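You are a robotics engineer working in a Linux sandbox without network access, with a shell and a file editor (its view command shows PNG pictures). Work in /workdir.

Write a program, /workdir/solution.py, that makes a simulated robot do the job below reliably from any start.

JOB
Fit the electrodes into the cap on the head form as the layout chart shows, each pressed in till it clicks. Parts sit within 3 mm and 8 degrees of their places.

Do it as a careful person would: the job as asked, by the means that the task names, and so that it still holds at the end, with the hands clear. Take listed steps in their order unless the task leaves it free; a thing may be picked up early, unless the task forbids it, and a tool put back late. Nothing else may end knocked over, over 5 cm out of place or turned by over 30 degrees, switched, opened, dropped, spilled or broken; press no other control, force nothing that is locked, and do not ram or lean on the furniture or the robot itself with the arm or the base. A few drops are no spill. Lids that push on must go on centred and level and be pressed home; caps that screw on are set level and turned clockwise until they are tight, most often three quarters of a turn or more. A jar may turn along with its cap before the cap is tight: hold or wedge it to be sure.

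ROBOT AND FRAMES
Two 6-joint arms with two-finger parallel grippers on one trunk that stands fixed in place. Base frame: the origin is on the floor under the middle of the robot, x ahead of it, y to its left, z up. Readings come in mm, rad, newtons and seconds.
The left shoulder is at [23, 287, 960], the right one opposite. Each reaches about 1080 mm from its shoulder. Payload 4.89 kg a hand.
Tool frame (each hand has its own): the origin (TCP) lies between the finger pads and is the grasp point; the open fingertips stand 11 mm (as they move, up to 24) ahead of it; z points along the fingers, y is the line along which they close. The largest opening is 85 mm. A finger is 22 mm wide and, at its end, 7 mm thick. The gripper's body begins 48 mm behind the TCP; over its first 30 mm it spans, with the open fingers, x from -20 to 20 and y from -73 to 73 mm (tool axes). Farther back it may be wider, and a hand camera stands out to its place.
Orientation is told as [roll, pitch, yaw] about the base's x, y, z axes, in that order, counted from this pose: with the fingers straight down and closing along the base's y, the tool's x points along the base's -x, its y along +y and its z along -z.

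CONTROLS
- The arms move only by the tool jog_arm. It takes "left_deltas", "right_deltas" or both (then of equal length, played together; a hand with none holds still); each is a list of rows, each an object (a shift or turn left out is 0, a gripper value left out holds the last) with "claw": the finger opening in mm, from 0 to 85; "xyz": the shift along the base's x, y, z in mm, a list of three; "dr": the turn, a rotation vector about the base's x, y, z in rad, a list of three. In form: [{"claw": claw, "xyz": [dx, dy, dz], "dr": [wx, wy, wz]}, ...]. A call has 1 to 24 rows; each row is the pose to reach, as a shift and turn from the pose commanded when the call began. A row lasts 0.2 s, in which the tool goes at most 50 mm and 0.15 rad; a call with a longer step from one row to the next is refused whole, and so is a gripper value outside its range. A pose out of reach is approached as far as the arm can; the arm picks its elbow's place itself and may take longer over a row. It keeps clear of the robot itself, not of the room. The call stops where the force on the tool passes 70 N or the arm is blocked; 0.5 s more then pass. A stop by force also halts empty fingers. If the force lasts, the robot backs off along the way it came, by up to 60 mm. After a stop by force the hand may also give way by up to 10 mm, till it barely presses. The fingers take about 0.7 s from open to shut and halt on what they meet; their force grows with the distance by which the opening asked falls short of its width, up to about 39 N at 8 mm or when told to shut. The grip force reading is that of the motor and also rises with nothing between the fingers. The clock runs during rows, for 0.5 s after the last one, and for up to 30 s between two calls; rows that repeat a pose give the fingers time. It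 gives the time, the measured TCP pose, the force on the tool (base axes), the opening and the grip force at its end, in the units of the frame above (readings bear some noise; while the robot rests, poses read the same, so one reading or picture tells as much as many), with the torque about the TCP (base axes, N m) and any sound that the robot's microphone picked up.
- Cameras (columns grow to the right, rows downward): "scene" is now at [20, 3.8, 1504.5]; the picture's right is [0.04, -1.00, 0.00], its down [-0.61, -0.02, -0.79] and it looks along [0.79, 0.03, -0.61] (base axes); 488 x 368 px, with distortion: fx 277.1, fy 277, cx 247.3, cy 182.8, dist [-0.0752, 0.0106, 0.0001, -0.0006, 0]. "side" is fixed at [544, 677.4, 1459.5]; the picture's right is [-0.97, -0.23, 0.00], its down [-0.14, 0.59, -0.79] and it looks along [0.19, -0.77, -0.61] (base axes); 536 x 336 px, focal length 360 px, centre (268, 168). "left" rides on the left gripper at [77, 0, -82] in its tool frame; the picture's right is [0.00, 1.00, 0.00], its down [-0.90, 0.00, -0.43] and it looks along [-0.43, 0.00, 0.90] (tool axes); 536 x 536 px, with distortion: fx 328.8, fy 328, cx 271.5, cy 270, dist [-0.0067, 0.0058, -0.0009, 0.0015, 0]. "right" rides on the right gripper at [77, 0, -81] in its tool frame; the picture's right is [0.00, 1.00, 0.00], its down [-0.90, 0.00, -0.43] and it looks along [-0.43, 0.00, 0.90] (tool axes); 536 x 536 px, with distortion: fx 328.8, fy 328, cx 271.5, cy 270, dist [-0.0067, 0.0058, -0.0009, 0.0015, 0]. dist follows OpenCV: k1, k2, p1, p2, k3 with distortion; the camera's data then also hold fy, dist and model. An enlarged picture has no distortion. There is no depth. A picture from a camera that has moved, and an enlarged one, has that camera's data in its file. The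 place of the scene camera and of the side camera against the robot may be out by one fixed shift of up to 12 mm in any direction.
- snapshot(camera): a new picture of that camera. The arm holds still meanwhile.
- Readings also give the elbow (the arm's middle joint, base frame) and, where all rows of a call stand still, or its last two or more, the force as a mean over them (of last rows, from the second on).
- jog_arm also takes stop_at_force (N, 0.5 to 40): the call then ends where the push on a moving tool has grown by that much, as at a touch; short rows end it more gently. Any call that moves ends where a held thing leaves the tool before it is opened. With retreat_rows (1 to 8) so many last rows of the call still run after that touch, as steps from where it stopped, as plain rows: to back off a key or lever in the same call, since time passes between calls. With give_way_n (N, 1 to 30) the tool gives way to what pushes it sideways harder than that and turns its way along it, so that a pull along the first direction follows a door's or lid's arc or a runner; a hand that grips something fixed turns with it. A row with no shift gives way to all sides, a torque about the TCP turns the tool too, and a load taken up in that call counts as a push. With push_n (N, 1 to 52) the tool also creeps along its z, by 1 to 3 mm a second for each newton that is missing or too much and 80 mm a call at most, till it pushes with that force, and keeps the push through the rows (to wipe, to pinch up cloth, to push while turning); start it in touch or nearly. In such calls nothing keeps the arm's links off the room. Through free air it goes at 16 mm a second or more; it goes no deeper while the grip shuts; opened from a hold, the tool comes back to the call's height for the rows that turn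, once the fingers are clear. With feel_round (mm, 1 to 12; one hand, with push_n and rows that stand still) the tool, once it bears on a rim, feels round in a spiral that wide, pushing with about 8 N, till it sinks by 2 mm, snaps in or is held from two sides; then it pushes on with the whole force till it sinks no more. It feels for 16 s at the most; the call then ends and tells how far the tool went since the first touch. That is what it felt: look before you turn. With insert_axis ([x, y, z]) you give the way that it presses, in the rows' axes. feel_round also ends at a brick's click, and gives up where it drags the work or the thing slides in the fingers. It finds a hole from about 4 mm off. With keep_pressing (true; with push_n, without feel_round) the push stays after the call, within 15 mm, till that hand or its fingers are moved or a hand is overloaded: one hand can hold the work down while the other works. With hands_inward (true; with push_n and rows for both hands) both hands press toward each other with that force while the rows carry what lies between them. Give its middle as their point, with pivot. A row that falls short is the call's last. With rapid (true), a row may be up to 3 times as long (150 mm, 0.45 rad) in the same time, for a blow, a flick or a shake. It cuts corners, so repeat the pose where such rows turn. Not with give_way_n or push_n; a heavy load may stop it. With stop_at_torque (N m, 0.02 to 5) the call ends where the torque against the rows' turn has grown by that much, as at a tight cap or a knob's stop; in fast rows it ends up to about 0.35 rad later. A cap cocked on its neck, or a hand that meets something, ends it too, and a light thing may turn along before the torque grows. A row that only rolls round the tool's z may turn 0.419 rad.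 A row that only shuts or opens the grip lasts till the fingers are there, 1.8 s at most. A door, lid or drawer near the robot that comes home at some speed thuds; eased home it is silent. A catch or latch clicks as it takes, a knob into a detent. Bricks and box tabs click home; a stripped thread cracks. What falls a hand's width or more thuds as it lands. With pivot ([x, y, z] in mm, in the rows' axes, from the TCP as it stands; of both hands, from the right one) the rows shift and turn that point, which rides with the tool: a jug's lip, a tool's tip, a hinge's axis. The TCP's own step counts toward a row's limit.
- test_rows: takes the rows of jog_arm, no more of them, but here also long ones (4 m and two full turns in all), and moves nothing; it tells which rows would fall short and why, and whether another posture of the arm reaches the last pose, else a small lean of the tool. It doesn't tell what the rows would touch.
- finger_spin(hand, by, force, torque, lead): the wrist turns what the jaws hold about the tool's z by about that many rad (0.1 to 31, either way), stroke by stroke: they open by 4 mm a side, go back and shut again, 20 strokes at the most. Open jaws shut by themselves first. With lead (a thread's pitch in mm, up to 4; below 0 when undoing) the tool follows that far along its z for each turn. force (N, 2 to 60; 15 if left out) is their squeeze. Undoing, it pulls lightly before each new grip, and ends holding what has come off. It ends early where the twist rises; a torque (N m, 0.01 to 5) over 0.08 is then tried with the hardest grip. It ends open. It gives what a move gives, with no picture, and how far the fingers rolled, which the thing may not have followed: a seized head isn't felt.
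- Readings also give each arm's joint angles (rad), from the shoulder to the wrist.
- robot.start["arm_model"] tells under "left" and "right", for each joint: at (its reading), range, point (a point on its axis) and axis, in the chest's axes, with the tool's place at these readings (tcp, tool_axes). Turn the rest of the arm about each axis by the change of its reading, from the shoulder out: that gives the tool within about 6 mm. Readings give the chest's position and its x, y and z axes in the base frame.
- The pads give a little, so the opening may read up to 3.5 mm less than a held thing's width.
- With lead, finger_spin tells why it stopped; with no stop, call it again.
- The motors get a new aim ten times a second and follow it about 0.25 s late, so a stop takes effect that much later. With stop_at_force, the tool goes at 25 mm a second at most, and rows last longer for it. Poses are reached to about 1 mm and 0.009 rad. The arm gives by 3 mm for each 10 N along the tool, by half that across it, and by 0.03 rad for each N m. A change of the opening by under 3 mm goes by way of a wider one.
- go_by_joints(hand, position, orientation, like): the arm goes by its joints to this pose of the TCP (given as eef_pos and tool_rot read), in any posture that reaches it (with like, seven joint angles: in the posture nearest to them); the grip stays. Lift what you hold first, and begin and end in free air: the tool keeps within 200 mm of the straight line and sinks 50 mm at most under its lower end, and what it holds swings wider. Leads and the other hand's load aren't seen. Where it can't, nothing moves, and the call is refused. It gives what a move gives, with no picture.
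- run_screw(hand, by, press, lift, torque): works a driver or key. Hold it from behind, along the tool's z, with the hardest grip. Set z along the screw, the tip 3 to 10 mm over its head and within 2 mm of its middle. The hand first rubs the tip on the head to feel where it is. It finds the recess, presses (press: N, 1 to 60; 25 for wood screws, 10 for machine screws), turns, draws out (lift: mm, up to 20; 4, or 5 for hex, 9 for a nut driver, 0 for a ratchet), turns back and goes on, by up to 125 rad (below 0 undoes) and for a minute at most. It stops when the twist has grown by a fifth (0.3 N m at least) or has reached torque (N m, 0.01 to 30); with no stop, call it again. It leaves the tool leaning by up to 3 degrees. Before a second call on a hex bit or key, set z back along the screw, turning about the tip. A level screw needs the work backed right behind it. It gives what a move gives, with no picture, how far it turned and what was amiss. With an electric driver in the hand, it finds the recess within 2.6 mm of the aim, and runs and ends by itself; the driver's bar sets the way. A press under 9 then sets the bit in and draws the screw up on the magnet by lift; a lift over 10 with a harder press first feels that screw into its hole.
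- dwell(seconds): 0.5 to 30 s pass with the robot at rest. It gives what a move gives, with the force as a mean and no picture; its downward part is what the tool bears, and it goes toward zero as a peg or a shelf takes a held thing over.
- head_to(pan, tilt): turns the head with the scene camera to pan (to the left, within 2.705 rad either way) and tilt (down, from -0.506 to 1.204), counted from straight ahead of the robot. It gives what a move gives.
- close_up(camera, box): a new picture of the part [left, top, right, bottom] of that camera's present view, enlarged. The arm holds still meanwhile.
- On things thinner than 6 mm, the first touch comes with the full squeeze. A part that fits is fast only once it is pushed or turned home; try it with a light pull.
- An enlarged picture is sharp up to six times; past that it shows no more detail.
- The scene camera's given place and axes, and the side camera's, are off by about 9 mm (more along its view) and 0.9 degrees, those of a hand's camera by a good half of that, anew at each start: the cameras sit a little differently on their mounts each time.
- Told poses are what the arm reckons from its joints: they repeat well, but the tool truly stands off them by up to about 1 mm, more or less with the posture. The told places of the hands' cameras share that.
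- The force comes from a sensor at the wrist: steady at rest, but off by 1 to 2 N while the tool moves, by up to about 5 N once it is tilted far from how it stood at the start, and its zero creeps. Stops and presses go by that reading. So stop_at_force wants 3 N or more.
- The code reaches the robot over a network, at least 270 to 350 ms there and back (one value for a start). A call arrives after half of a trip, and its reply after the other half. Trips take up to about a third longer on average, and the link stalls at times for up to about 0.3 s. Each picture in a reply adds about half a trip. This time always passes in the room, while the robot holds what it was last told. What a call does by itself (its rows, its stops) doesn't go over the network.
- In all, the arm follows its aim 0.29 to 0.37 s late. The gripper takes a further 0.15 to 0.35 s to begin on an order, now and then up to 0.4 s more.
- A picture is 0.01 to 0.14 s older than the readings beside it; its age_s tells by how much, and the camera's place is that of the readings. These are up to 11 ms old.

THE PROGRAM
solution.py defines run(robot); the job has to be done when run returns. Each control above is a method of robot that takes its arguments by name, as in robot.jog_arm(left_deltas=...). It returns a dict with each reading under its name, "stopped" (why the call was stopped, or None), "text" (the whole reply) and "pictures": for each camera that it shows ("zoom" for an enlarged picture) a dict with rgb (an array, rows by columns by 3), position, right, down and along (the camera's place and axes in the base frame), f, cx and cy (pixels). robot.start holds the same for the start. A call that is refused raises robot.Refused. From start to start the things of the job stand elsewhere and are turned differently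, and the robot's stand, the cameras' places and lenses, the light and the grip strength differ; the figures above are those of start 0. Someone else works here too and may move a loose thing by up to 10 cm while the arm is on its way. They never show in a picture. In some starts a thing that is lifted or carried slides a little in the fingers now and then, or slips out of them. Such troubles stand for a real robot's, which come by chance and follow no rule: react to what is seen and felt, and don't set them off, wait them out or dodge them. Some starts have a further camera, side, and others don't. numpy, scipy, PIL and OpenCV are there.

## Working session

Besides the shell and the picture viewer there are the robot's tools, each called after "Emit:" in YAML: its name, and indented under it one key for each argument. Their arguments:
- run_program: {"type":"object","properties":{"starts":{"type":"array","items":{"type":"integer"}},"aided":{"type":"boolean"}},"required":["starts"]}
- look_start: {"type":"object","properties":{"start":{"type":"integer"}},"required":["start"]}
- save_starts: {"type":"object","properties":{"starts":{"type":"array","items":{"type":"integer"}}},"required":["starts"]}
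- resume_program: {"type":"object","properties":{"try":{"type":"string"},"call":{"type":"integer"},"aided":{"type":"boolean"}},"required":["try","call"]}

Start 0 reads:
clock: 0.0
left_eef_pos: [540.9, 146.6, 1127.6]
left_tool_rot: [0.0, 0.0, 0.0]
left_force: [0.0, 0.0, 0.0]
left_wrist_torque: [0.0, 0.0, 0.0]
left_grip_width: 85.1
left_gripper_force: 0.1
left_joint angles: [0.272, 0.106, 0.0, 1.499, 1.604, 1.571, 0.272]
left_elbow: [101.1, 401.0, 1382.9]
right_eef_pos: [579.5, -327.7, 1149.8]
right_tool_rot: [0.0, -0.002, 0.0]
right_force: [0.0, 0.0, 0.0]
right_wrist_torque: [0.0, 0.0, 0.0]
right_grip_width: 85.1
right_gripper_force: 0.0
right_joint angles: [-0.082, 0.042, 0.0, 1.511, 1.555, 1.571, -0.082]
right_elbow: [77.9, -414.0, 1385.0]
chest position: [0.2, 0.0, 960.0]
chest axes: [[1.0, 0.0004, 0.0], [-0.0004, 1.0, 0.0], [0.0, 0.0, 1.0]]
head pan, tilt: [0.037, 0.66]
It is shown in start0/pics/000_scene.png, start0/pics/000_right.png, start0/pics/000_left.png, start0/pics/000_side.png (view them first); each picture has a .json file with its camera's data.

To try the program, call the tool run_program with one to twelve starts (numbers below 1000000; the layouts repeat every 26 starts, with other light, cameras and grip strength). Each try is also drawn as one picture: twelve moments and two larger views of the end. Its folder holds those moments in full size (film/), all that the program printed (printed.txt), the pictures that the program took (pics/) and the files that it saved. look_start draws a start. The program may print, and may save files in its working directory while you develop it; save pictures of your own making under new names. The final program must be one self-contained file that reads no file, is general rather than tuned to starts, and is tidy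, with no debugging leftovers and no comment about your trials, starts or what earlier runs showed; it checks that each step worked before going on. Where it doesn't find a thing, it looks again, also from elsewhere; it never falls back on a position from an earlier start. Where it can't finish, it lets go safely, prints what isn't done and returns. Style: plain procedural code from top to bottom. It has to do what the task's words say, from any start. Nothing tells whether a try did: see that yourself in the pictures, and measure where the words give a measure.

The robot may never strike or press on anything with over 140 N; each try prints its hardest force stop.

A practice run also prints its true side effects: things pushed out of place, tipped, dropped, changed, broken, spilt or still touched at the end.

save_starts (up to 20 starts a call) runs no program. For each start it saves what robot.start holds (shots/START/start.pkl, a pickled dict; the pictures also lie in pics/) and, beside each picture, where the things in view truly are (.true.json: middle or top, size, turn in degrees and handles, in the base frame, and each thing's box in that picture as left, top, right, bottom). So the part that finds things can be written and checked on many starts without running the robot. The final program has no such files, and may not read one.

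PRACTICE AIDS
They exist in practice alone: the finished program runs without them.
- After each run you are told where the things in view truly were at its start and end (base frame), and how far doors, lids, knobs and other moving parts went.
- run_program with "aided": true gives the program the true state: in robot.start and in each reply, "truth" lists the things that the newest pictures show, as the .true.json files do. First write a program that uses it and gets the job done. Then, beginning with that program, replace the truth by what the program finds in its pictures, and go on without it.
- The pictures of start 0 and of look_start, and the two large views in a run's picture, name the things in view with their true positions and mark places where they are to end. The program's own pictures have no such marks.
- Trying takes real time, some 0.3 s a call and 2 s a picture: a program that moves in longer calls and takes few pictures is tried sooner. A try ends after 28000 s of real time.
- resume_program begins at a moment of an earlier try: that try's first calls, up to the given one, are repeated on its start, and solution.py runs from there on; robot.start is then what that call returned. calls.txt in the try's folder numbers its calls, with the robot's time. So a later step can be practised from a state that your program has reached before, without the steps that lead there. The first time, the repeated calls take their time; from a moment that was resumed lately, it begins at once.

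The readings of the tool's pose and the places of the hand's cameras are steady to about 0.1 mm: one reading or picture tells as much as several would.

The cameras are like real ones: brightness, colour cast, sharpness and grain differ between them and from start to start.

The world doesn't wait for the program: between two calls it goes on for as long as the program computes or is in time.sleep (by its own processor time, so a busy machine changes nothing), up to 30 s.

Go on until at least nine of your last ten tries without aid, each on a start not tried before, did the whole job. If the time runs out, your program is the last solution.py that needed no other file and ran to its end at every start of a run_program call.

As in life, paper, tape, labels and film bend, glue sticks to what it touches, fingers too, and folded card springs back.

```bash
cd /workdir; ls -laR . | head -50; cat start0/pics/*.json; nproc; free -g
```

```text
.:
total 16
drwxr-xr-x  4 agent agent 4096 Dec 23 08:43 .
drwxr-xr-x 22 root  root  4096 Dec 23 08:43 ..
drwxr-xr-x  2 agent agent 4096 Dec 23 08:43 pics
drwxr-xr-x  3 agent agent 4096 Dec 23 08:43 start0

./pics:
total 8
drwxr-xr-x 2 agent agent 4096 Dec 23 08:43 .
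drwxr-xr-x 4 agent agent 4096 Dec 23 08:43 ..

./start0:
total 12
drwxr-xr-x 3 agent agent 4096 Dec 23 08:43 .
drwxr-xr-x 4 agent agent 4096 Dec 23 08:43 ..
drwxr-xr-x 2 agent agent 4096 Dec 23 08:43 pics

./start0/pics:
total 1284
drwxr-xr-x 2 agent agent   4096 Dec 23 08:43 .
drwxr-xr-x 3 agent agent   4096 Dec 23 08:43 ..
-rw-r--r-- 1 agent agent    274 Jan  1  1970 000_left.json
-rw-r--r-- 1 agent agent 446616 Jan  1  1970 000_left.png
-rw-r--r-- 1 agent agent    274 Jan  1  1970 000_right.json
-rw-r--r-- 1 agent agent 313443 Jan  1  1970 000_right.png
-rw-r--r-- 1 agent agent    269 Jan  1  1970 000_scene.json
-rw-r--r-- 1 agent agent 242798 Jan  1  1970 000_scene.png
-rw-r--r-- 1 agent agent    194 Jan  1  1970 000_side.json
-rw-r--r-- 1 agent agent 276835 Jan  1  1970 000_side.png
{"position": [463.1, 146.0, 1209.2], "right": [-0.0013, 1.0, -0.0011], "down": [0.9026, 0.0017, 0.4305], "along": [0.4305, -0.0004, -0.9026], "f": 328.8, "cx": 271.5, "cy": 270.0, "fy": 328.0, "dist": [-0.0067, 0.0058, -0.0009, 0.0015, 0], "model": "radial", "age_s": 0.044}{"position": [501.8, -328.5, 1231.1], "right": [-0.0012, 1.0, -0.001], "down": [0.9018, 0.0015, 0.4322], "along": [0.4322, -0.0004, -0.9018], "f": 328.8, "cx": 271.5, "cy": 270.0, "fy": 328.0, "dist": [-0.0067, 0.0058, -0.0009, 0.0015, 0], "model": "radial", "age_s": 0.027}{"position": [20.0, 3.8, 1504.5], "right": [0.0367, -0.9993, 0.0], "down": [-0.6119, -0.0225, -0.7906], "along": [0.79, 0.029, -0.6124], "f": 277.1, "cx": 247.3, "cy": 182.8, "fy": 277.0, "dist": [-0.0752, 0.0106, 0.0001, -0.0006, 0], "model": "radial", "age_s": 0.042}{"position": [544.0, 677.4, 1459.5], "right": [-0.9723, -0.2338, 0.0], "down": [-0.1427, 0.5936, -0.792], "along": [0.1851, -0.77, -0.6105], "f": 360.0, "cx": 268.0, "cy": 168.0, "age_s":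 0.113}2
               total        used        free      shared  buff/cache   available
Mem:               3           0           3           0           0           3
Swap:              0           0           0
```

View /workdir/start0/pics/000_scene.png

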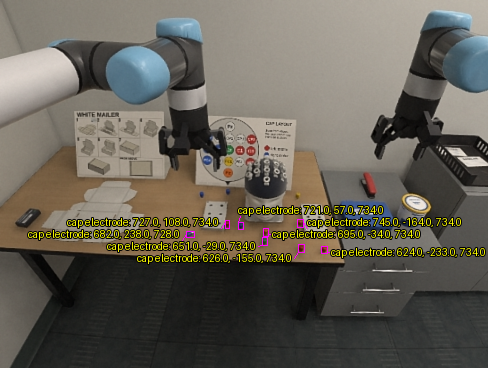

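View /workdir/start0/pics/000_right.png

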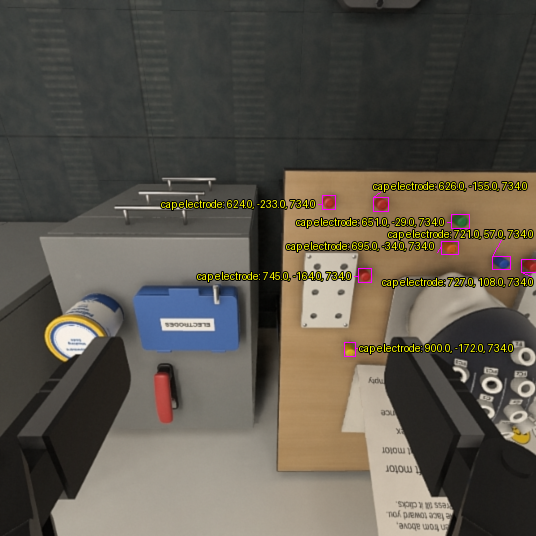

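View /workdir/start0/pics/000_left.png

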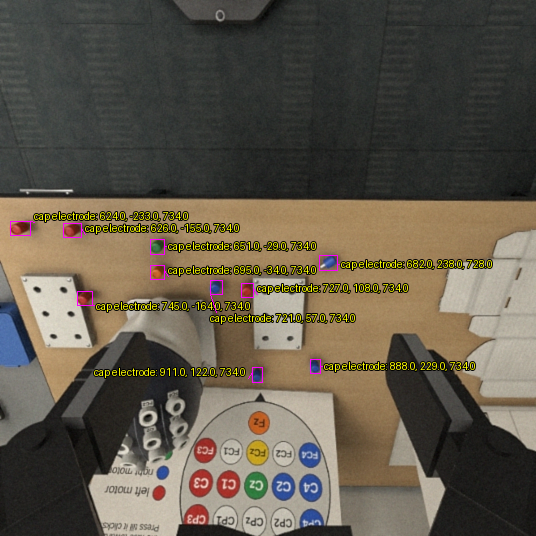

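View /workdir/start0/pics/000_side.png

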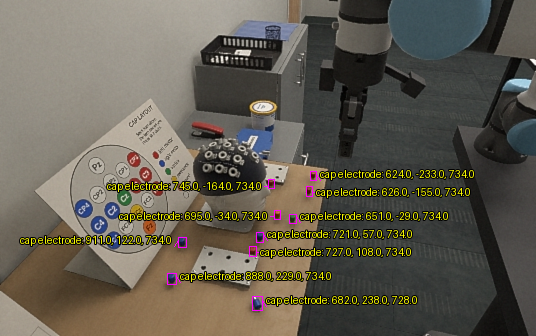

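Emit:
save_starts:
  starts: [0,1,2,3,4,5,6,7,8,9,10,11,12]

```text
shots/0: start.pkl, pics/000_scene.true.json, pics/000_right.true.json, pics/000_left.true.json, pics/000_side.true.json
shots/1: start.pkl, pics/000_scene.true.json, pics/000_right.true.json, pics/000_left.true.json, pics/000_side.true.json
shots/2: start.pkl, pics/000_scene.true.json, pics/000_right.true.json, pics/000_left.true.json, pics/000_side.true.json
shots/3: start.pkl, pics/000_scene.true.json, pics/000_right.true.json, pics/000_left.true.json, pics/000_side.true.json
shots/4: start.pkl, pics/000_scene.true.json, pics/000_right.true.json, pics/000_left.true.json, pics/000_side.true.json
shots/5: start.pkl, pics/000_scene.true.json, pics/000_right.true.json, pics/000_left.true.json, pics/000_side.true.json
shots/6: start.pkl, pics/000_scene.true.json, pics/000_right.true.json, pics/000_left.true.json, pics/000_side.true.json
shots/7: start.pkl, pics/000_scene.true.json, pics/000_right.true.json, pics/000_left.true.json, pics/000_side.true.json
shots/8: start.pkl, pics/000_scene.true.json, pics/000_right.true.json, pics/000_left.true.json, pics/000_side.true.json
shots/9: start.pkl, pics/000_scene.true.json, pics/000_right.true.json, pics/000_left.true.json, pics/000_side.true.json
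shots/10: start.pkl, pics/000_scene.true.json, pics/000_right.true.json, pics/000_left.true.json, pics/000_side.true.json
shots/11: start.pkl, pics/000_scene.true.json, pics/000_right.true.json, pics/000_left.true.json, pics/000_side.true.json
shots/12: start.pkl, pics/000_scene.true.json, pics/000_right.true.json, pics/000_left.true.json, pics/000_side.true.json
```

Emit:
look_start:
  start: 1

```text
clock: 0.0
left_eef_pos: [549.6, 241.2, 1134.2]
left_tool_rot: [0.0, 0.0, 0.0]
left_force: [0.0, 0.0, 0.0]
left_wrist_torque: [0.0, 0.0, 0.0]
left_grip_width: 85.3
left_gripper_force: 0.0
left_joint angles: [0.089, 0.028, 0.0, 1.566, 1.592, 1.571, 0.089]
left_elbow: [70.9, 412.0, 1385.0]
right_eef_pos: [536.6, -163.2, 1168.9]
right_tool_rot: [0.0, 0.0, -0.001]
right_force: [0.0, 0.0, 0.0]
right_wrist_torque: [0.0, 0.0, 0.0]
right_grip_width: 85.3
right_gripper_force: 0.0
right_joint angles: [0.244, 0.079, 0.0, 1.422, 1.503, 1.571, 0.244]
right_elbow: [91.1, -405.0, 1383.8]
chest position: [0.1, -0.1, 960.0]
chest axes: [[1.0, 0.0, 0.0], [0.0, 1.0, 0.0], [0.0, 0.0, 1.0]]
head pan, tilt: [-0.086, 0.761]
pictures: runs/002_start1/pics/000_scene.png, runs/002_start1/pics/000_right.png, runs/002_start1/pics/000_left.png, runs/002_start1/pics/000_side.png
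```

```bash
cd /workdir; ls -R shots/0 runs; cat shots/0/pics/000_scene.true.json; echo; python3 -c "
import pickle
d=pickle.load(open('shots/0/start.pkl','rb'))
for k,v in d.items():
    if k=='pictures':
        for c,p in v.items(): print(c,{a:(b if a!='rgb' else b.shape) for a,b in p.items()})
    else: print(k,':',v)
"; python3 --version; pip list 2>/dev/null
```

```text
runs:
002_start1

runs/002_start1:
pics

runs/002_start1/pics:
000_left.json
000_left.png
000_right.json
000_right.png
000_scene.json
000_scene.png
000_side.json
000_side.png

shots/0:
pics
start.pkl

shots/0/pics:
000_left.json
000_left.png
000_left.true.json
000_right.json
000_right.png
000_right.true.json
000_scene.json
000_scene.png
000_scene.true.json
000_side.json
000_side.png
000_side.true.json
{"time_s": 0.0, "things": [{"name": "cap electrode", "centre": [695.0, -34.0, 734.0], "size": [17.0, 17.0, 27.0], "yaw": -45.0, "tilt": 0, "foot_top_z": [720.0, 747.0], "box": [263, 228, 268, 236]}, {"name": "cap electrode", "centre": [900.0, -172.0, 734.0], "size": [17.0, 17.0, 27.0], "yaw": 95.0, "tilt": 0, "foot_top_z": [720.0, 747.0]}, {"name": "cap electrode", "centre": [651.0, -29.0, 734.0], "size": [17.0, 17.0, 27.0], "yaw": -134.0, "tilt": 0, "foot_top_z": [720.0, 747.0], "box": [262, 237, 267, 245]}, {"name": "cap electrode", "centre": [745.0, -164.0, 734.0], "size": [17.0, 17.0, 27.0], "yaw": 142.0, "tilt": 0, "foot_top_z": [720.0, 747.0], "box": [297, 219, 303, 227]}, {"name": "cap electrode", "centre": [626.0, -155.0, 734.0], "size": [17.0, 17.0, 27.0], "yaw": -22.0, "tilt": 0, "foot_top_z": [720.0, 747.0], "box": [298, 244, 304, 252]}, {"name": "cap electrode", "centre": [727.0, 108.0, 734.0], "size": [17.0, 17.0, 27.0], "yaw": -174.0, "tilt": 0, "foot_top_z": [720.0, 747.0], "box": [225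, 220, 229, 228]}, {"name": "cap electrode", "centre": [624.0, -233.0, 734.0], "size": [17.0, 17.0, 27.0], "yaw": -8.0, "tilt": 0, "foot_top_z": [720.0, 747.0], "box": [321, 246, 327, 253]}, {"name": "cap electrode", "centre": [911.0, 122.0, 734.0], "size": [17.0, 17.0, 27.0], "yaw": 47.0, "tilt": 0, "foot_top_z": [720.0, 747.0]}, {"name": "cap electrode", "centre": [682.0, 238.0, 728.0], "size": [17.0, 17.0, 27.0], "yaw": 36.0, "tilt": 90, "foot_top_z": [718.0, 738.0], "box": [186, 231, 194, 237]}, {"name": "cap electrode", "centre": [888.0, 229.0, 734.0], "size": [17.0, 17.0, 27.0], "yaw": -70.0, "tilt": 0, "foot_top_z": [720.0, 747.0]}, {"name": "cap electrode", "centre": [721.0, 57.0, 734.0], "size": [17.0, 17.0, 27.0], "yaw": 142.0, "tilt": 0, "foot_top_z": [720.0, 747.0], "box": [238, 222, 243, 229]}]}
stopped : None
text : clock: 0.0
left_eef_pos: [540.9, 146.6, 1127.6]
left_tool_rot: [0.0, 0.0, 0.0]
left_force: [0.0, 0.0, 0.0]
left_wrist_torque: [0.0, 0.0, 0.0]
left_grip_width: 85.1
left_gripper_force: 0.1
left_joint angles: [0.272, 0.106, 0.0, 1.499, 1.604, 1.571, 0.272]
left_elbow: [101.1, 401.0, 1382.9]
right_eef_pos: [579.5, -327.7, 1149.8]
right_tool_rot: [0.0, -0.002, 0.0]
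right_force: [0.0, 0.0, 0.0]
right_wrist_torque: [0.0, 0.0, 0.0]
right_grip_width: 85.1
right_gripper_force: 0.0
right_joint angles: [-0.082, 0.042, 0.0, 1.511, 1.555, 1.571, -0.082]
right_elbow: [77.9, -414.0, 1385.0]
chest position: [0.2, 0.0, 960.0]
chest axes: [[1.0, 0.0004, 0.0], [-0.0004, 1.0, 0.0], [0.0, 0.0, 1.0]]
head pan, tilt: [0.037, 0.66]
clock : 0.0
left_eef_pos : [540.9, 146.6, 1127.6]
left_tool_rot : [0.0, 0.0, 0.0]
left_force : [0.0, 0.0, 0.0]
left_wrist_torque : [0.0, 0.0, 0.0]
left_grip_width : 85.1
left_gripper_force : 0.1
left_joint angles : [0.272, 0.106, 0.0, 1.499, 1.604, 1.571, 0.272]
left_elbow : [101.1, 401.0, 1382.9]
right_eef_pos : [579.5, -327.7, 1149.8]
right_tool_rot : [0.0, -0.002, 0.0]
right_force : [0.0, 0.0, 0.0]
right_wrist_torque : [0.0, 0.0, 0.0]
right_grip_width : 85.1
right_gripper_force : 0.0
right_joint angles : [-0.082, 0.042, 0.0, 1.511, 1.555, 1.571, -0.082]
right_elbow : [77.9, -414.0, 1385.0]
chest position : [0.2, 0.0, 960.0]
chest axes : [[1.0, 0.0004, 0.0], [-0.0004, 1.0, 0.0], [0.0, 0.0, 1.0]]
head pan, tilt : [0.037, 0.66]
scene {'position': array([  20. ,    3.8, 1504.5]), 'right': array([ 0.0367, -0.9993,  0.    ]), 'down': array([-0.6119, -0.0225, -0.7906]), 'along': array([ 0.79  ,  0.029 , -0.6124]), 'f': 277.1, 'cx': 247.3, 'cy': 182.8, 'fy': 277.0, 'dist': array([-0.0752,  0.0106,  0.0001, -0.0006,  0.    ]), 'model': 'radial', 'age_s': 0.042, 'rgb': (368, 488, 3)}
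right {'position': array([ 501.8, -328.5, 1231.1]), 'right': array([-0.0012,  1.    , -0.001 ]), 'down': array([0.9018, 0.0015, 0.4322]), 'along': array([ 4.322e-01, -4.000e-04, -9.018e-01]), 'f': 328.8, 'cx': 271.5, 'cy': 270.0, 'fy': 328.0, 'dist': array([-0.0067,  0.0058, -0.0009,  0.0015,  0.    ]), 'model': 'radial', 'age_s': 0.027, 'rgb': (536, 536, 3)}
left {'position': array([ 463.1,  146. , 1209.2]), 'right': array([-0.0013,  1.    , -0.0011]), 'down': array([0.9026, 0.0017, 0.4305]), 'along': array([ 4.305e-01, -4.000e-04, -9.026e-01]), 'f': 328.8, 'cx': 271.5, 'cy': 270.0, 'fy': 328.0, 'dist': array([-0.0067,  0.0058, -0.0009,  0.0015,  0.    ]), 'model': 'radial', 'age_s': 0.044, 'rgb': (536, 536, 3)}
side {'position': array([ 544. ,  677.4, 1459.5]), 'right': array([-0.9723, -0.2338,  0.    ]), 'down': array([-0.1427,  0.5936, -0.792 ]), 'along': array([ 0.1851, -0.77  , -0.6105]), 'f': 360.0, 'cx': 268.0, 'cy': 168.0, 'age_s': 0.113, 'rgb': (336, 536, 3)}
arm_model : {'left': {'at': [0.27227, 0.10559, 0.0, 1.49837, 1.60466, 1.57027, 0.27245], 'range': [[-2.96706, 2.96706], [-1.65806, 1.95477], [0.0, 0.0], [0.03491, 2.86234], [-1.15192, 4.76475], [-2.96706, 2.96706], [-3.05433, 3.05433]], 'point': [[60.0, 420.0, 0.0], [22.9, 287.1, 0.0], [22.9, 287.1, 0.0], [101.3, 401.2, 422.6], [478.7, 295.9, 409.6], [444.5, 173.6, 409.6], [540.9, 146.6, 309.7]], 'axis': [[0.0, 0.0, -1.0], [0.2688, 0.9632, 0.0], [0.0, 0.0, 0.0], [0.2688, 0.9632, 0.0], [-0.2688, -0.9632, 0.0], [0.9632, -0.2688, 0.0006], [-0.0005, 0.0007, 1.0]], 'slides': [False, False, False, False, False, False, False], 'tcp': [540.9, 146.5, 167.6], 'tool_axes': [[-1.0, -0.0003, -0.0005], [-0.0003, 1.0, -0.0007], [0.0005, -0.0007, -1.0]]}, 'right': {'at': [-0.08133, 0.04136, 0.0, 1.5118, 1.55526, 1.57132,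 -0.08133], 'range': [[-2.96706, 2.96706], [-1.65806, 1.95477], [0.0, 0.0], [0.03491, 2.86234], [-1.15192, 4.76475], [-2.96706, 2.96706], [-3.05433, 3.05433]], 'point': [[60.0, -420.0, 0.0], [71.2, -282.5, 0.0], [71.2, -282.5, 0.0], [78.1, -414.5, 424.6], [468.8, -446.3, 431.5], [479.1, -319.7, 431.5], [579.0, -327.9, 331.7]], 'axis': [[0.0, 0.0, 1.0], [0.0813, 0.9967, 0.0], [0.0, 0.0, 0.0], [0.0813, 0.9967, 0.0], [-0.0813, -0.9967, 0.0], [-0.9967, 0.0813, -0.002], [0.002, -0.0006, -1.0]], 'slides': [False, False, False, False, False, False, False], 'tcp': [579.2, -328.0, 189.7], 'tool_axes': [[-1.0, 0.0, -0.002], [0.0, 1.0, -0.0006], [0.002, -0.0006, -1.0]]}}
Python 3.13.15
```

View /workdir/runs/002_start1/pics/000_scene.png

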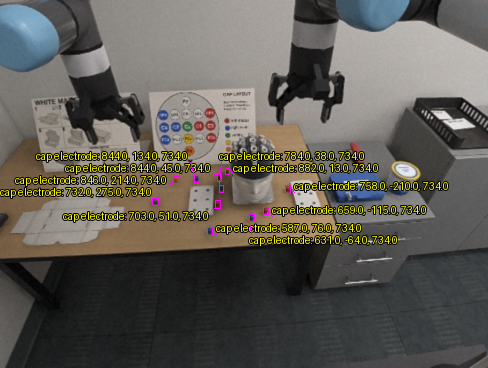

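Emit:
save_starts:
  starts: [13,14,15,16,17,18,19,20,21,22,23,24,25]

```text
shots/13: start.pkl, pics/000_scene.true.json, pics/000_right.true.json, pics/000_left.true.json, pics/000_side.true.json
shots/14: start.pkl, pics/000_scene.true.json, pics/000_right.true.json, pics/000_left.true.json, pics/000_side.true.json
shots/15: start.pkl, pics/000_scene.true.json, pics/000_right.true.json, pics/000_left.true.json, pics/000_side.true.json
shots/16: start.pkl, pics/000_scene.true.json, pics/000_right.true.json, pics/000_left.true.json, pics/000_side.true.json
shots/17: start.pkl, pics/000_scene.true.json, pics/000_right.true.json, pics/000_left.true.json, pics/000_side.true.json
shots/18: start.pkl, pics/000_scene.true.json, pics/000_right.true.json, pics/000_left.true.json, pics/000_side.true.json
shots/19: start.pkl, pics/000_scene.true.json, pics/000_right.true.json, pics/000_left.true.json, pics/000_side.true.json
shots/20: start.pkl, pics/000_scene.true.json, pics/000_right.true.json, pics/000_left.true.json, pics/000_side.true.json
shots/21: start.pkl, pics/000_scene.true.json, pics/000_right.true.json, pics/000_left.true.json, pics/000_side.true.json
shots/22: start.pkl, pics/000_scene.true.json, pics/000_right.true.json, pics/000_left.true.json, pics/000_side.true.json
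shots/23: start.pkl, pics/000_scene.true.json, pics/000_right.true.json, pics/000_left.true.json, pics/000_side.true.json
shots/24: start.pkl, pics/000_scene.true.json, pics/000_right.true.json, pics/000_left.true.json, pics/000_side.true.json
shots/25: start.pkl, pics/000_scene.true.json, pics/000_right.true.json, pics/000_left.true.json, pics/000_side.true.json
```

```bash
cd /workdir; mkdir -p tmp; cat > tmp/mont.py <<'E'
import pickle, numpy as np, cv2, json, glob
ims=[]
for s in range(26):
    d=pickle.load(open(f'shots/{s}/start.pkl','rb'))
    im=d['pictures']['scene']['rgb']
    th={}
    for f in glob.glob(f'shots/{s}/pics/*.true.json'):
        for t in json.load(open(f))['things']:
            th[(t['name'],tuple(t['centre']))]=t
    print(s,im.shape,list(d['pictures']),len(th),d['head pan, tilt'],d['left_eef_pos'],d['right_eef_pos'], set(k[0] for k in th))
    print('    ',[(*[int(x) for x in k[1]],t['tilt']) for k,t in th.items()])
    im=cv2.resize(im,(488,368)).copy()
    cv2.putText(im,str(s),(5,25),0,0.8,(255,255,0),2)
    ims.append(im)
ims+= [np.zeros_like(ims[0])]*2
for k in range(2):
    sub=ims[k*12:k*12+12]
    M=np.vstack([np.hstack(sub[i*4:i*4+4]) for i in range(3)])
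    cv2.imwrite(f'tmp/m{k}.png',M[...,::-1])
E
python3 tmp/mont.py; python3 -c "import cv2,scipy,numpy,PIL;print(cv2.__version__,scipy.__version__,numpy.__version__,PIL.__version__)"; python3 -c "import matplotlib"
```

```text
0 (368, 488, 3) ['scene', 'right', 'left', 'side'] 11 [0.037, 0.66] [540.9, 146.6, 1127.6] [579.5, -327.7, 1149.8] {'cap electrode'}
     [(695, -34, 734, 0), (900, -172, 734, 0), (651, -29, 734, 0), (745, -164, 734, 0), (626, -155, 734, 0), (727, 108, 734, 0), (624, -233, 734, 0), (911, 122, 734, 0), (682, 238, 728, 90), (888, 229, 734, 0), (721, 57, 734, 0)]
1 (368, 488, 3) ['scene', 'right', 'left', 'side'] 11 [-0.086, 0.761] [549.6, 241.2, 1134.2] [536.6, -163.2, 1168.9] {'cap electrode'}
     [(846, 214, 734, 0), (882, 13, 734, 0), (732, 275, 734, 0), (659, -115, 734, 0), (703, 51, 734, 0), (844, 45, 734, 0), (758, -210, 734, 0), (784, 38, 734, 0), (587, 76, 734, 0), (631, -64, 734, 0), (844, 134, 734, 0)]
2 (368, 488, 3) ['scene', 'right', 'left', 'side'] 11 [-0.115, 0.778] [541.7, 144.2, 1159.4] [516.1, -218.5, 1209.3] {'cap electrode'}
     [(716, 255, 734, 0), (598, -22, 734, 0), (714, 36, 734, 0), (641, -288, 734, 0), (590, -251, 734, 0), (875, -306, 734, 0), (608, -155, 734, 0), (690, -23, 734, 0), (653, 163, 734, 0), (654, 18, 734, 0), (664, -175, 734, 0)]
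3 (368, 488, 3) ['scene', 'right', 'left', 'side'] 11 [-0.038, 0.771] [530.6, 180.3, 1178.2] [575.0, -357.9, 1140.6] {'cap electrode'}
     [(591, -72, 734, 0), (920, -243, 734, 0), (577, -182, 734, 0), (783, 50, 734, 0), (684, -159, 734, 0), (626, -140, 734, 0), (642, -59, 734, 0), (693, 217, 734, 0), (627, -192, 734, 0), (603, 14, 734, 0), (839, 69, 734, 0)]
4 (368, 488, 3) ['scene', 'right', 'left', 'side'] 11 [0.01, 0.888] [557.9, 245.0, 1120.5] [461.9, -107.4, 1179.6] {'cap electrode'}
     [(735, 240, 734, 0), (395, 29, 734, 0), (586, -145, 734, 0), (470, -22, 734, 0), (594, 71, 734, 0), (543, -68, 734, 0), (616, 115, 734, 0), (538, 27, 734, 0), (502, 51, 734, 0), (606, 233, 734, 0), (817, 189, 734, 0)]
5 (368, 488, 3) ['scene', 'right', 'left', 'side'] 11 [-0.016, 0.789] [518.7, 212.8, 1169.8] [445.4, -163.1, 1222.8] {'cap electrode'}
     [(944, 105, 734, 0), (721, 20, 734, 0), (778, 310, 734, 0), (890, -163, 734, 0), (770, -136, 734, 0), (901, 110, 734, 0), (637, -136, 734, 0), (693, 75, 734, 0), (710, -82, 734, 0), (641, -86, 734, 0), (774, 230, 734, 0)]
6 (368, 488, 3) ['scene', 'right', 'left', 'side'] 9 [-0.276, 0.761] [466.6, 85.8, 1180.3] [473.9, -298.9, 1224.7] {'cap electrode'}
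     [(846, -24, 734, 0), (906, -344, 734, 0), (595, -99, 734, 0), (610, -314, 734, 0), (828, -419, 734, 0), (679, -365, 734, 0), (704, 52, 734, 0), (858, -89, 734, 0), (617, -209, 734, 0)]
7 (368, 488, 3) ['scene', 'right', 'left', 'side'] 11 [0.038, 0.813] [537.8, 157.6, 1156.8] [602.2, -305.7, 1143.1] {'cap electrode'}
     [(862, 198, 734, 0), (707, -192, 734, 0), (655, -48, 734, 0), (625, -7, 734, 0), (528, -87, 734, 0), (666, 51, 734, 0), (697, -238, 734, 0), (746, 118, 734, 0), (803, 202, 734, 0), (700, 88, 734, 0), (566, -61, 734, 0)]
8 (368, 488, 3) ['scene', 'right', 'left', 'side'] 11 [0.414, 0.775] [511.3, 589.9, 1156.8] [388.3, -13.4, 1198.8] {'cap electrode'}
     [(647, 193, 734, 0), (620, 308, 734, 0), (825, 411, 734, 0), (572, 258, 734, 0), (659, 19, 734, 0), (850, 182, 734, 0), (714, 162, 734, 0), (535, 513, 734, 0), (522, 446, 734, 0), (766, 381, 734, 0), (630, 385, 734, 0)]
9 (368, 488, 3) ['scene', 'right', 'left', 'side'] 11 [-0.099, 0.796] [496.2, 260.9, 1206.4] [446.8, -159.6, 1221.2] {'cap electrode'}
     [(622, 136, 734, 0), (664, -214, 734, 0), (664, 39, 734, 0), (812, 13, 734, 0), (750, 32, 734, 0), (902, -260, 734, 0), (919, -206, 734, 0), (917, 39, 734, 0), (624, -36, 734, 0), (608, 216, 734, 0), (807, 228, 734, 0)]
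10 (368, 488, 3) ['scene', 'right', 'left', 'side'] 11 [-0.101, 0.75] [526.2, 193.5, 1147.6] [509.7, -232.9, 1167.2] {'cap electrode'}
     [(761, 58, 734, 0), (687, -292, 734, 0), (712, 3, 734, 0), (661, -17, 734, 0), (708, -197, 734, 0), (860, -39, 734, 0), (659, -74, 734, 0), (920, 149, 734, 0), (916, 204, 734, 0), (678, -159, 728, 90), (768, 108, 734, 0)]
11 (368, 488, 3) ['scene', 'right', 'left', 'side'] 11 [-0.117, 0.77] [529.0, 184.9, 1116.6] [520.5, -295.6, 1163.0] {'cap electrode'}
     [(606, -241, 734, 0), (880, -211, 734, 0), (746, 194, 734, 0), (734, -208, 734, 0), (656, -58, 734, 0), (712, -160, 734, 0), (785, -331, 734, 0), (626, -21, 734, 0), (650, -195, 734, 0), (797, 196, 734, 0), (584, -53, 734, 0)]
12 (368, 488, 3) ['scene', 'right', 'left', 'side'] 11 [-0.192, 0.826] [515.0, 221.5, 1208.7] [450.8, -146.4, 1220.5] {'cap electrode'}
     [(843, 120, 734, 0), (628, -276, 734, 0), (678, 113, 734, 0), (507, -33, 734, 0), (598, 30, 734, 0), (582, -312, 734, 0), (665, -258, 734, 0), (880, -54, 734, 0), (900, 130, 734, 0), (727, 142, 728, 90), (567, 2, 734, 0)]
13 (368, 488, 3) ['scene', 'right', 'left', 'side'] 12 [0.227, 0.869] [595.4, 489.6, 1143.6] [554.2, -84.1, 1121.3] {'cap electrode', 'cap layout chart'}
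     [(714, 51, 734, 0), (470, -157, 734, 0), (583, 313, 734, 0), (505, -123, 728, 90), (570, -109, 734, 0), (429, 90, 734, 0), (512, 216, 734, 0), (725, 247, 728, 90), (751, 274, 734, 0), (540, 186, 734, 0), (490, 128, 734, 0), (846, -30, 853, 0)]
14 (368, 488, 3) ['scene', 'right', 'left', 'side'] 11 [0.073, 0.78] [547.8, 284.8, 1190.4] [501.0, -253.2, 1206.1] {'cap electrode'}
     [(607, 89, 734, 0), (923, -243, 734, 0), (863, 161, 734, 0), (640, 38, 734, 0), (625, -228, 734, 0), (614, -30, 734, 0), (630, -179, 734, 0), (624, -120, 734, 0), (753, 196, 734, 0), (596, 192, 734, 0), (697, 22, 734, 0)]
15 (368, 488, 3) ['scene', 'right', 'left', 'side'] 11 [-0.037, 0.766] [462.4, 104.3, 1188.5] [599.9, -296.8, 1122.7] {'cap electrode'}
     [(866, 114, 734, 0), (608, -123, 734, 0), (860, -45, 734, 0), (770, 36, 734, 0), (728, -161, 734, 0), (925, -264, 734, 0), (826, -315, 734, 0), (697, -62, 734, 0), (755, -82, 734, 0), (912, -104, 734, 0), (919, 103, 734, 0)]
16 (368, 488, 3) ['scene', 'right', 'left', 'side'] 10 [0.108, 0.731] [514.1, 364.6, 1187.8] [540.7, -149.2, 1145.5] {'cap electrode'}
     [(785, 296, 734, 0), (639, -108, 734, 0), (910, -182, 734, 0), (909, -141, 734, 0), (640, 74, 734, 0), (715, 83, 734, 0), (683, 16, 734, 0), (745, 256, 734, 0), (840, -114, 734, 0), (628, 186, 734, 0)]
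17 (368, 488, 3) ['scene', 'right', 'left', 'side'] 11 [0.368, 0.735] [354.3, 434.0, 1162.2] [473.6, -28.0, 1159.7] {'cap electrode'}
     [(531, 401, 734, 0), (1029, 192, 734, 0), (741, 362, 734, 0), (820, 50, 734, 0), (952, 346, 734, 0), (945, 223, 734, 0), (805, 139, 734, 0), (760, 448, 734, 0), (569, 254, 734, 0), (853, 385, 734, 0), (616, 462, 734, 0)]
18 (368, 488, 3) ['scene', 'right', 'left', 'side'] 11 [-0.141, 0.813] [522.1, 205.1, 1141.1] [482.9, -283.7, 1210.1] {'cap electrode'}
     [(986, 129, 734, 0), (720, -379, 734, 0), (885, 125, 734, 0), (800, 150, 734, 0), (579, -65, 734, 0), (683, -291, 734, 0), (841, -234, 734, 0), (731, -192, 734, 0), (670, -119, 734, 0), (882, -28, 734, 0), (645, -78, 734, 0)]
19 (368, 488, 3) ['scene', 'right', 'left', 'side'] 11 [0.084, 0.803] [523.6, 200.0, 1196.6] [487.0, -277.4, 1162.0] {'cap electrode'}
     [(835, 117, 734, 0), (658, -49, 734, 0), (647, 95, 734, 0), (763, -195, 734, 0), (640, -147, 734, 0), (858, -280, 734, 0), (618, -16, 734, 0), (750, 235, 734, 0), (595, -149, 734, 0), (611, -93, 734, 0), (896, -231, 734, 0)]
20 (368, 488, 3) ['scene', 'right', 'left', 'side'] 11 [0.077, 0.686] [466.6, 82.2, 1185.9] [541.8, -358.5, 1223.1] {'cap electrode'}
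     [(668, -127, 734, 0), (647, -185, 734, 0), (740, 143, 734, 0), (685, -318, 734, 0), (813, -376, 734, 0), (623, -236, 734, 0), (614, -88, 734, 0), (679, 105, 734, 0), (770, -72, 734, 0), (845, -310, 734, 0), (680, -77, 734, 0)]
21 (368, 488, 3) ['scene', 'right', 'left', 'side'] 11 [-0.098, 0.648] [549.5, 110.5, 1130.6] [527.5, -505.7, 1191.7] {'cap electrode'}
     [(659, 38, 734, 0), (770, -369, 734, 0), (777, -148, 734, 0), (713, -211, 734, 0), (955, -407, 734, 0), (698, -429, 734, 0), (834, -472, 734, 0), (858, -115, 734, 0), (969, -89, 734, 0), (907, -121, 734, 0), (710, -317, 734, 0)]
22 (368, 488, 3) ['scene', 'right', 'left', 'side'] 11 [0.192, 0.632] [509.2, 234.5, 1186.4] [520.0, -208.4, 1205.8] {'cap electrode'}
     [(883, 111, 734, 0), (591, -223, 734, 0), (725, -199, 734, 0), (843, -196, 734, 0), (648, -21, 734, 0), (589, 39, 734, 0), (587, -39, 734, 0), (656, -170, 734, 0), (689, 205, 734, 0), (581, -100, 734, 0), (717, 22, 734, 0)]
23 (368, 488, 3) ['scene', 'right', 'left', 'side'] 11 [-0.031, 0.777] [544.2, 135.2, 1143.0] [559.5, -276.2, 1136.8] {'cap electrode'}
     [(702, -179, 734, 0), (572, -319, 734, 0), (593, -95, 734, 0), (694, -330, 734, 0), (636, -37, 734, 0), (581, -224, 734, 0), (566, -268, 734, 0), (840, 52, 734, 0), (725, 43, 734, 0), (596, -143, 734, 0), (679, 238, 734, 0)]
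24 (368, 488, 3) ['scene', 'right', 'left', 'side'] 11 [0.049, 0.784] [509.6, 231.9, 1176.6] [527.3, -192.1, 1160.2] {'cap electrode'}
     [(876, 100, 734, 0), (646, 117, 734, 0), (737, 76, 734, 0), (612, -116, 734, 0), (671, 58, 734, 0), (671, -42, 734, 0), (928, -218, 734, 0), (699, 10, 734, 0), (895, 175, 734, 0), (621, -11, 734, 0), (795, -142, 734, 0)]
25 (368, 488, 3) ['scene', 'right', 'left', 'side'] 11 [-0.314, 0.782] [386.2, 39.5, 1200.7] [572.5, -354.5, 1129.7] {'cap electrode'}
     [(805, 4, 734, 0), (569, -389, 734, 0), (689, -120, 734, 0), (558, -437, 734, 0), (551, -328, 734, 0), (586, -270, 734, 0), (590, -180, 734, 0), (626, -344, 734, 0), (523, -266, 734, 0), (818, -298, 734, 0), (788, -79, 734, 0)]
4.12.0 1.16.1 2.3.5 12.3.0Traceback (most recent call last):
  File "<string>", line 1, in <module>
    import matplotlib
ModuleNotFoundError: No module named 'matplotlib'
```

View /workdir/tmp/m0.png

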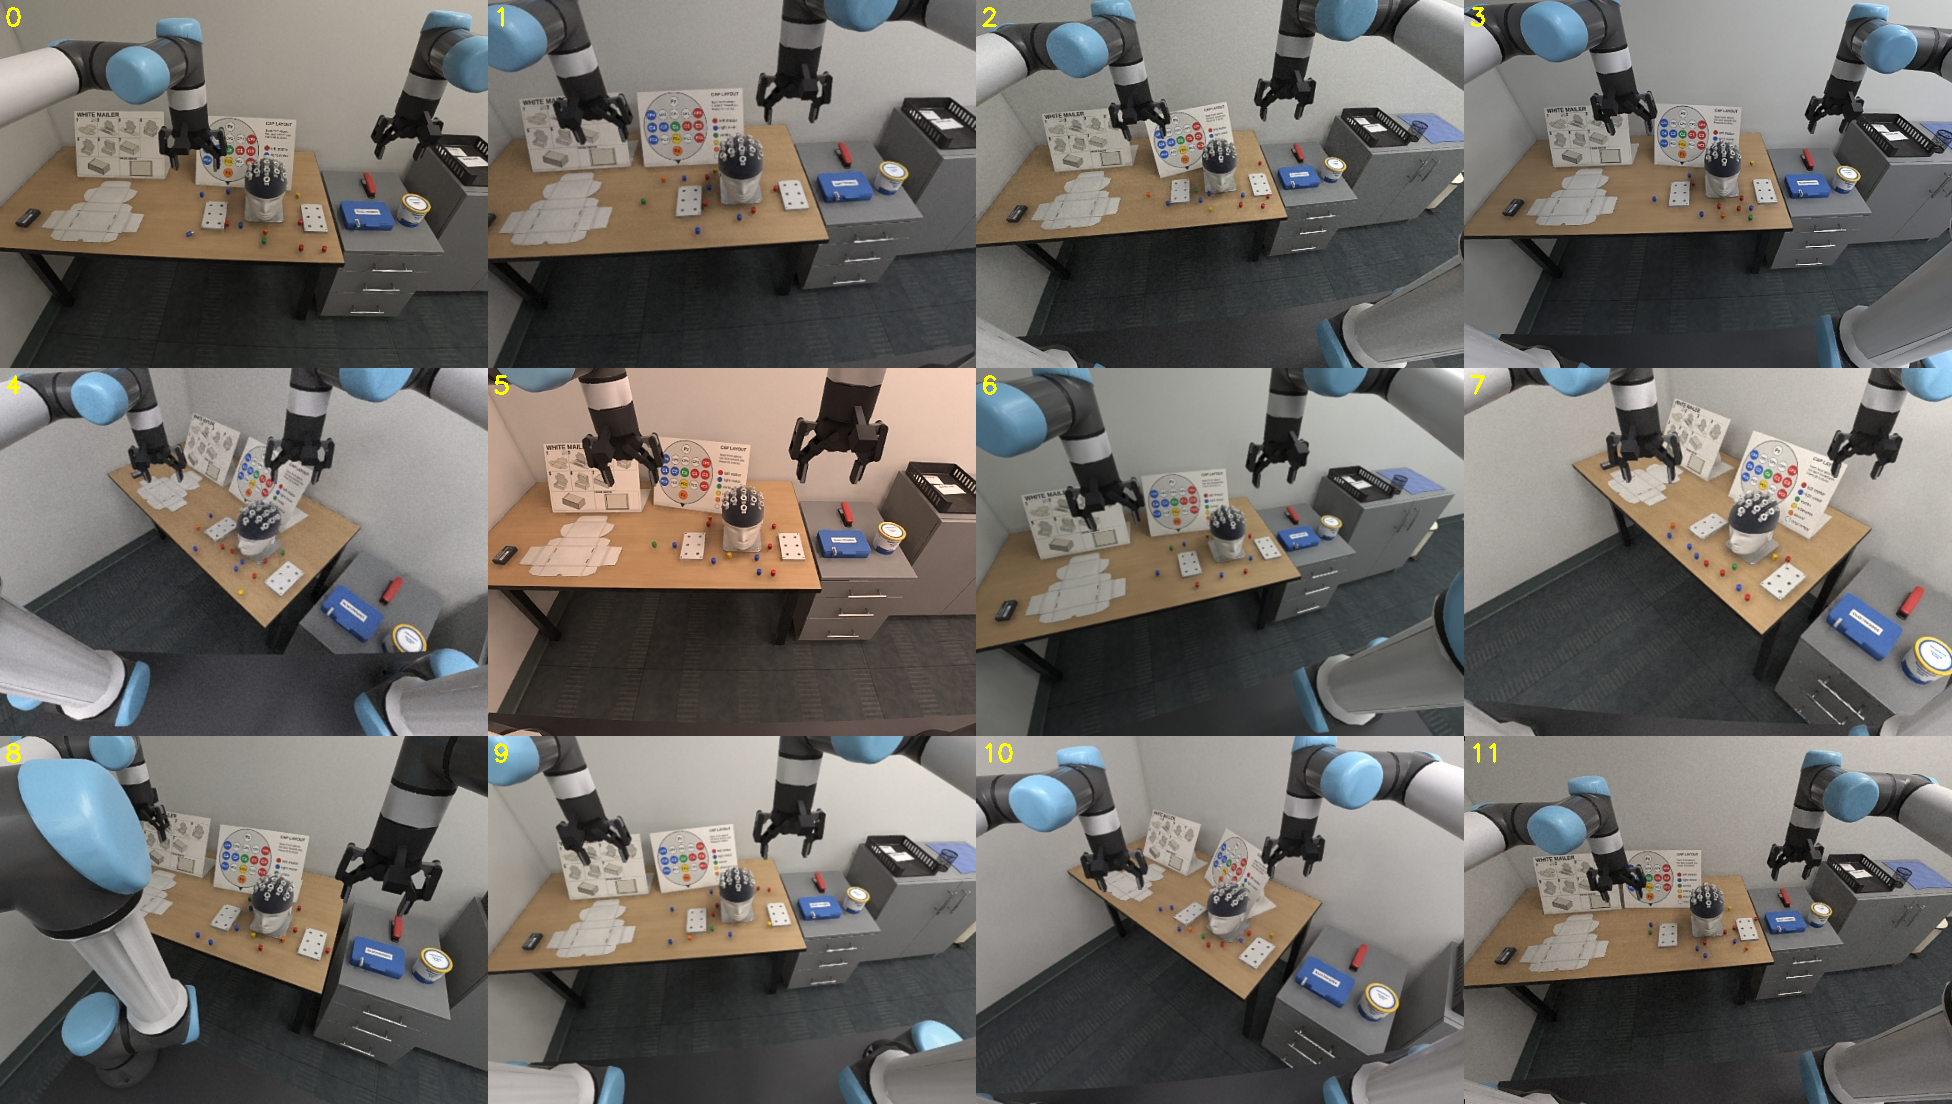

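View /workdir/tmp/m1.png

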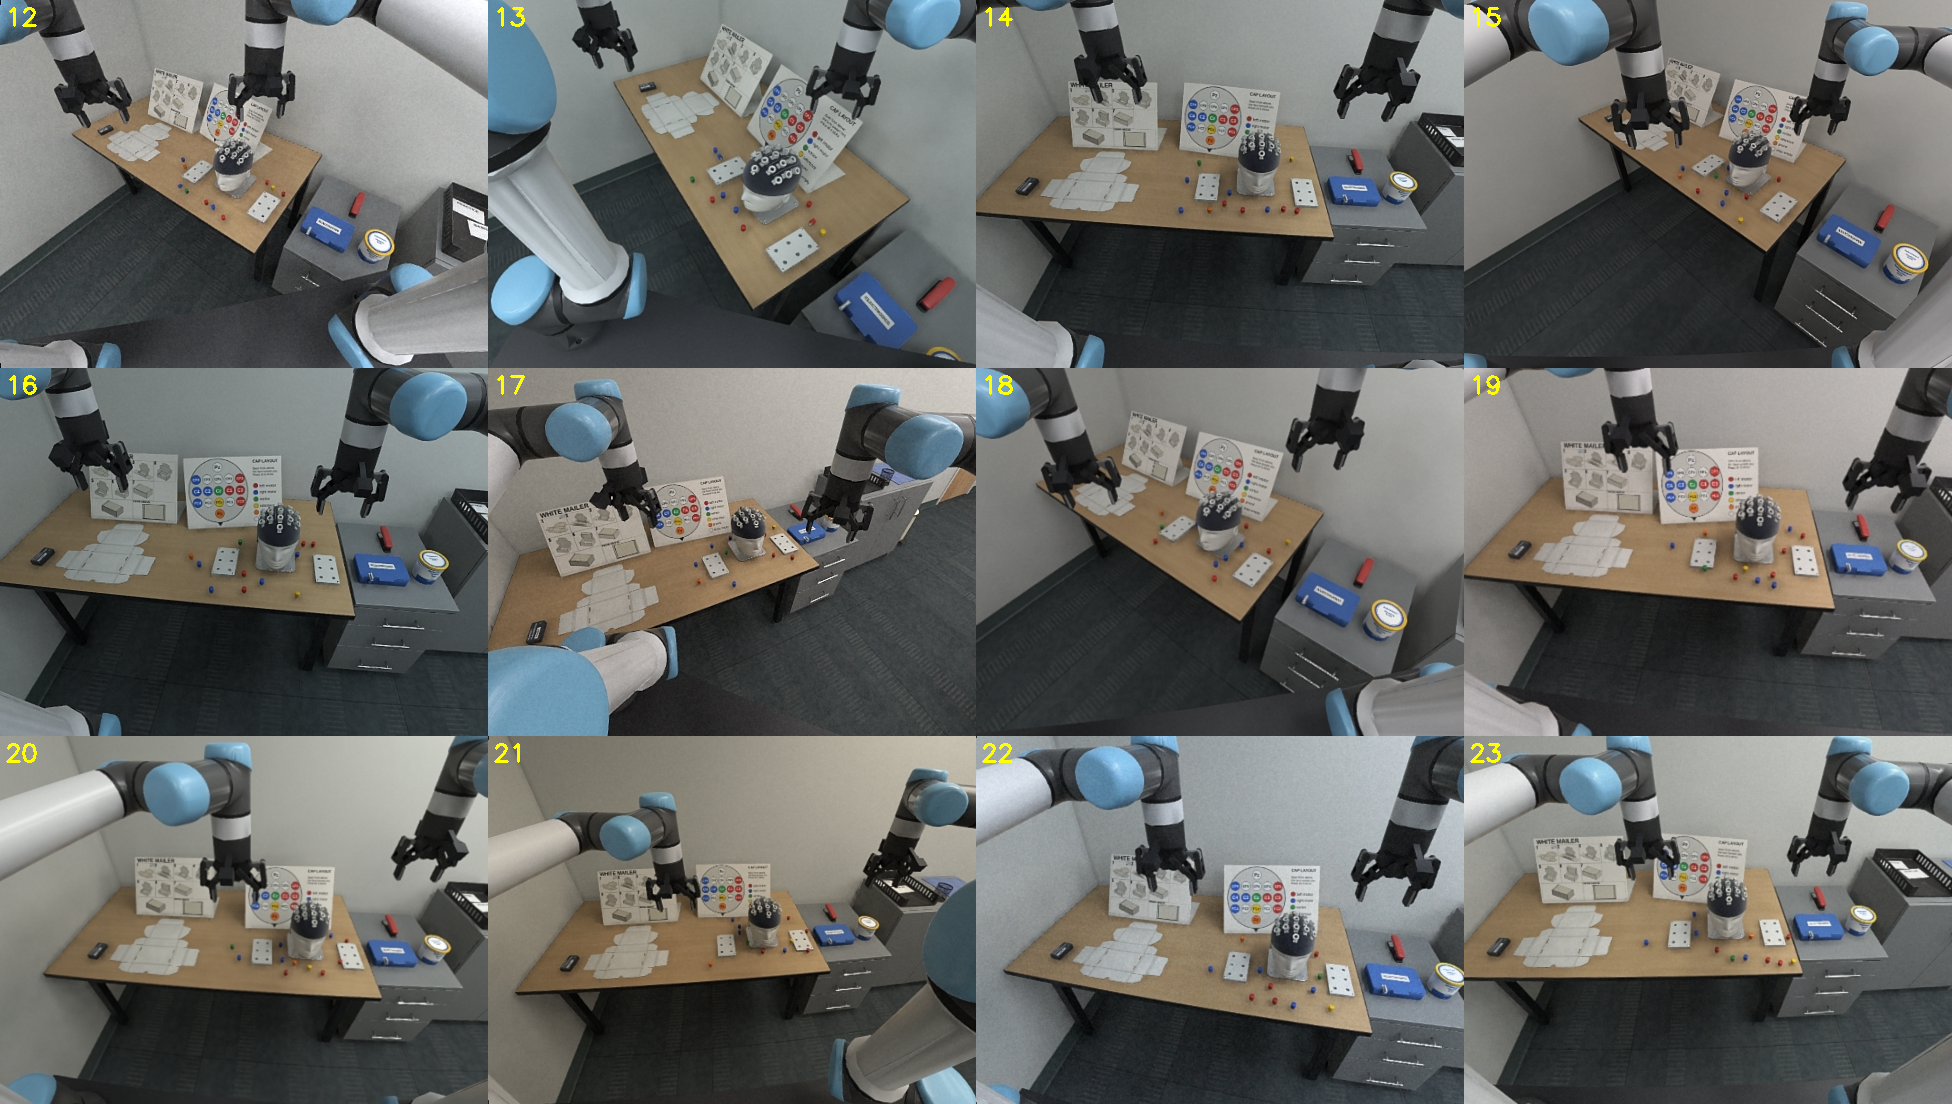

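```bash
cd /workdir; cat > solution.py <<'E'
import numpy as np, cv2, pickle
from scipy.spatial.transform import Rotation as Rot
R0=np.diag([-1.,1,-1])
def pose(r,h):
    return np.array(r[h+'_eef_pos'],float), Rot.from_euler('xyz',r[h+'_tool_rot']).as_matrix()@R0
def move(robot,r,h,p,R,claw=None):
    p0,Ra=pose(r,h)
    d=np.array(p)-p0; w=Rot.from_matrix(R@Ra.T).as_rotvec()
    n=int(max(1,np.ceil(np.linalg.norm(d)/45),np.ceil(np.linalg.norm(w)/0.14)))
    rows=[{'xyz':list(d*k/n),'dr':list(w*k/n)} for k in range(1,n+1)]
    if claw is not None:
        for x in rows: x['claw']=claw
    r=robot.jog_arm(**{h+'_deltas':rows})
    print(r['text'], list(r['pictures']))
    return r
def run(robot):
    r=robot.start
    print(r.get('truth'))
    z=robot.close_up(camera='scene',box=[190,110,310,230]); print(z['text'], {k:(v if k!='rgb' else v.shape) for k,v in z['pictures']['zoom'].items()})
    z=robot.close_up(camera='side',box=[150,110,300,260])
    r=move(robot,r,'left',[560,330,1130],R0)
    z=robot.close_up(camera='scene',box=[190,110,300,200])
    r=move(robot,r,'right',[760,-80,1050],R0)
    z=robot.snapshot(camera='right'); print(z['text'])
    z=robot.close_up(camera='right',box=[170,150,370,350]); print(z['text'], {k:(v if k!='rgb' else v.shape) for k,v in z['pictures']['zoom'].items()})
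    r=move(robot,r,'right',[800,-50,1000],Rot.from_euler('y',0.44).as_matrix()@R0)
    z=robot.snapshot(camera='right')
    z=robot.close_up(camera='right',box=[170,150,370,350])
    r=move(robot,r,'left',[660,238,800],R0)
    z=robot.snapshot(camera='left')
    z=robot.close_up(camera='left',box=[220,200,320,300])
    r=move(robot,r,'left',[660,150,800],R0)
    z=robot.snapshot(camera='left')
    r=move(robot,r,'left',[660,150,1000],R0)
E
```

```text
(no output)
```

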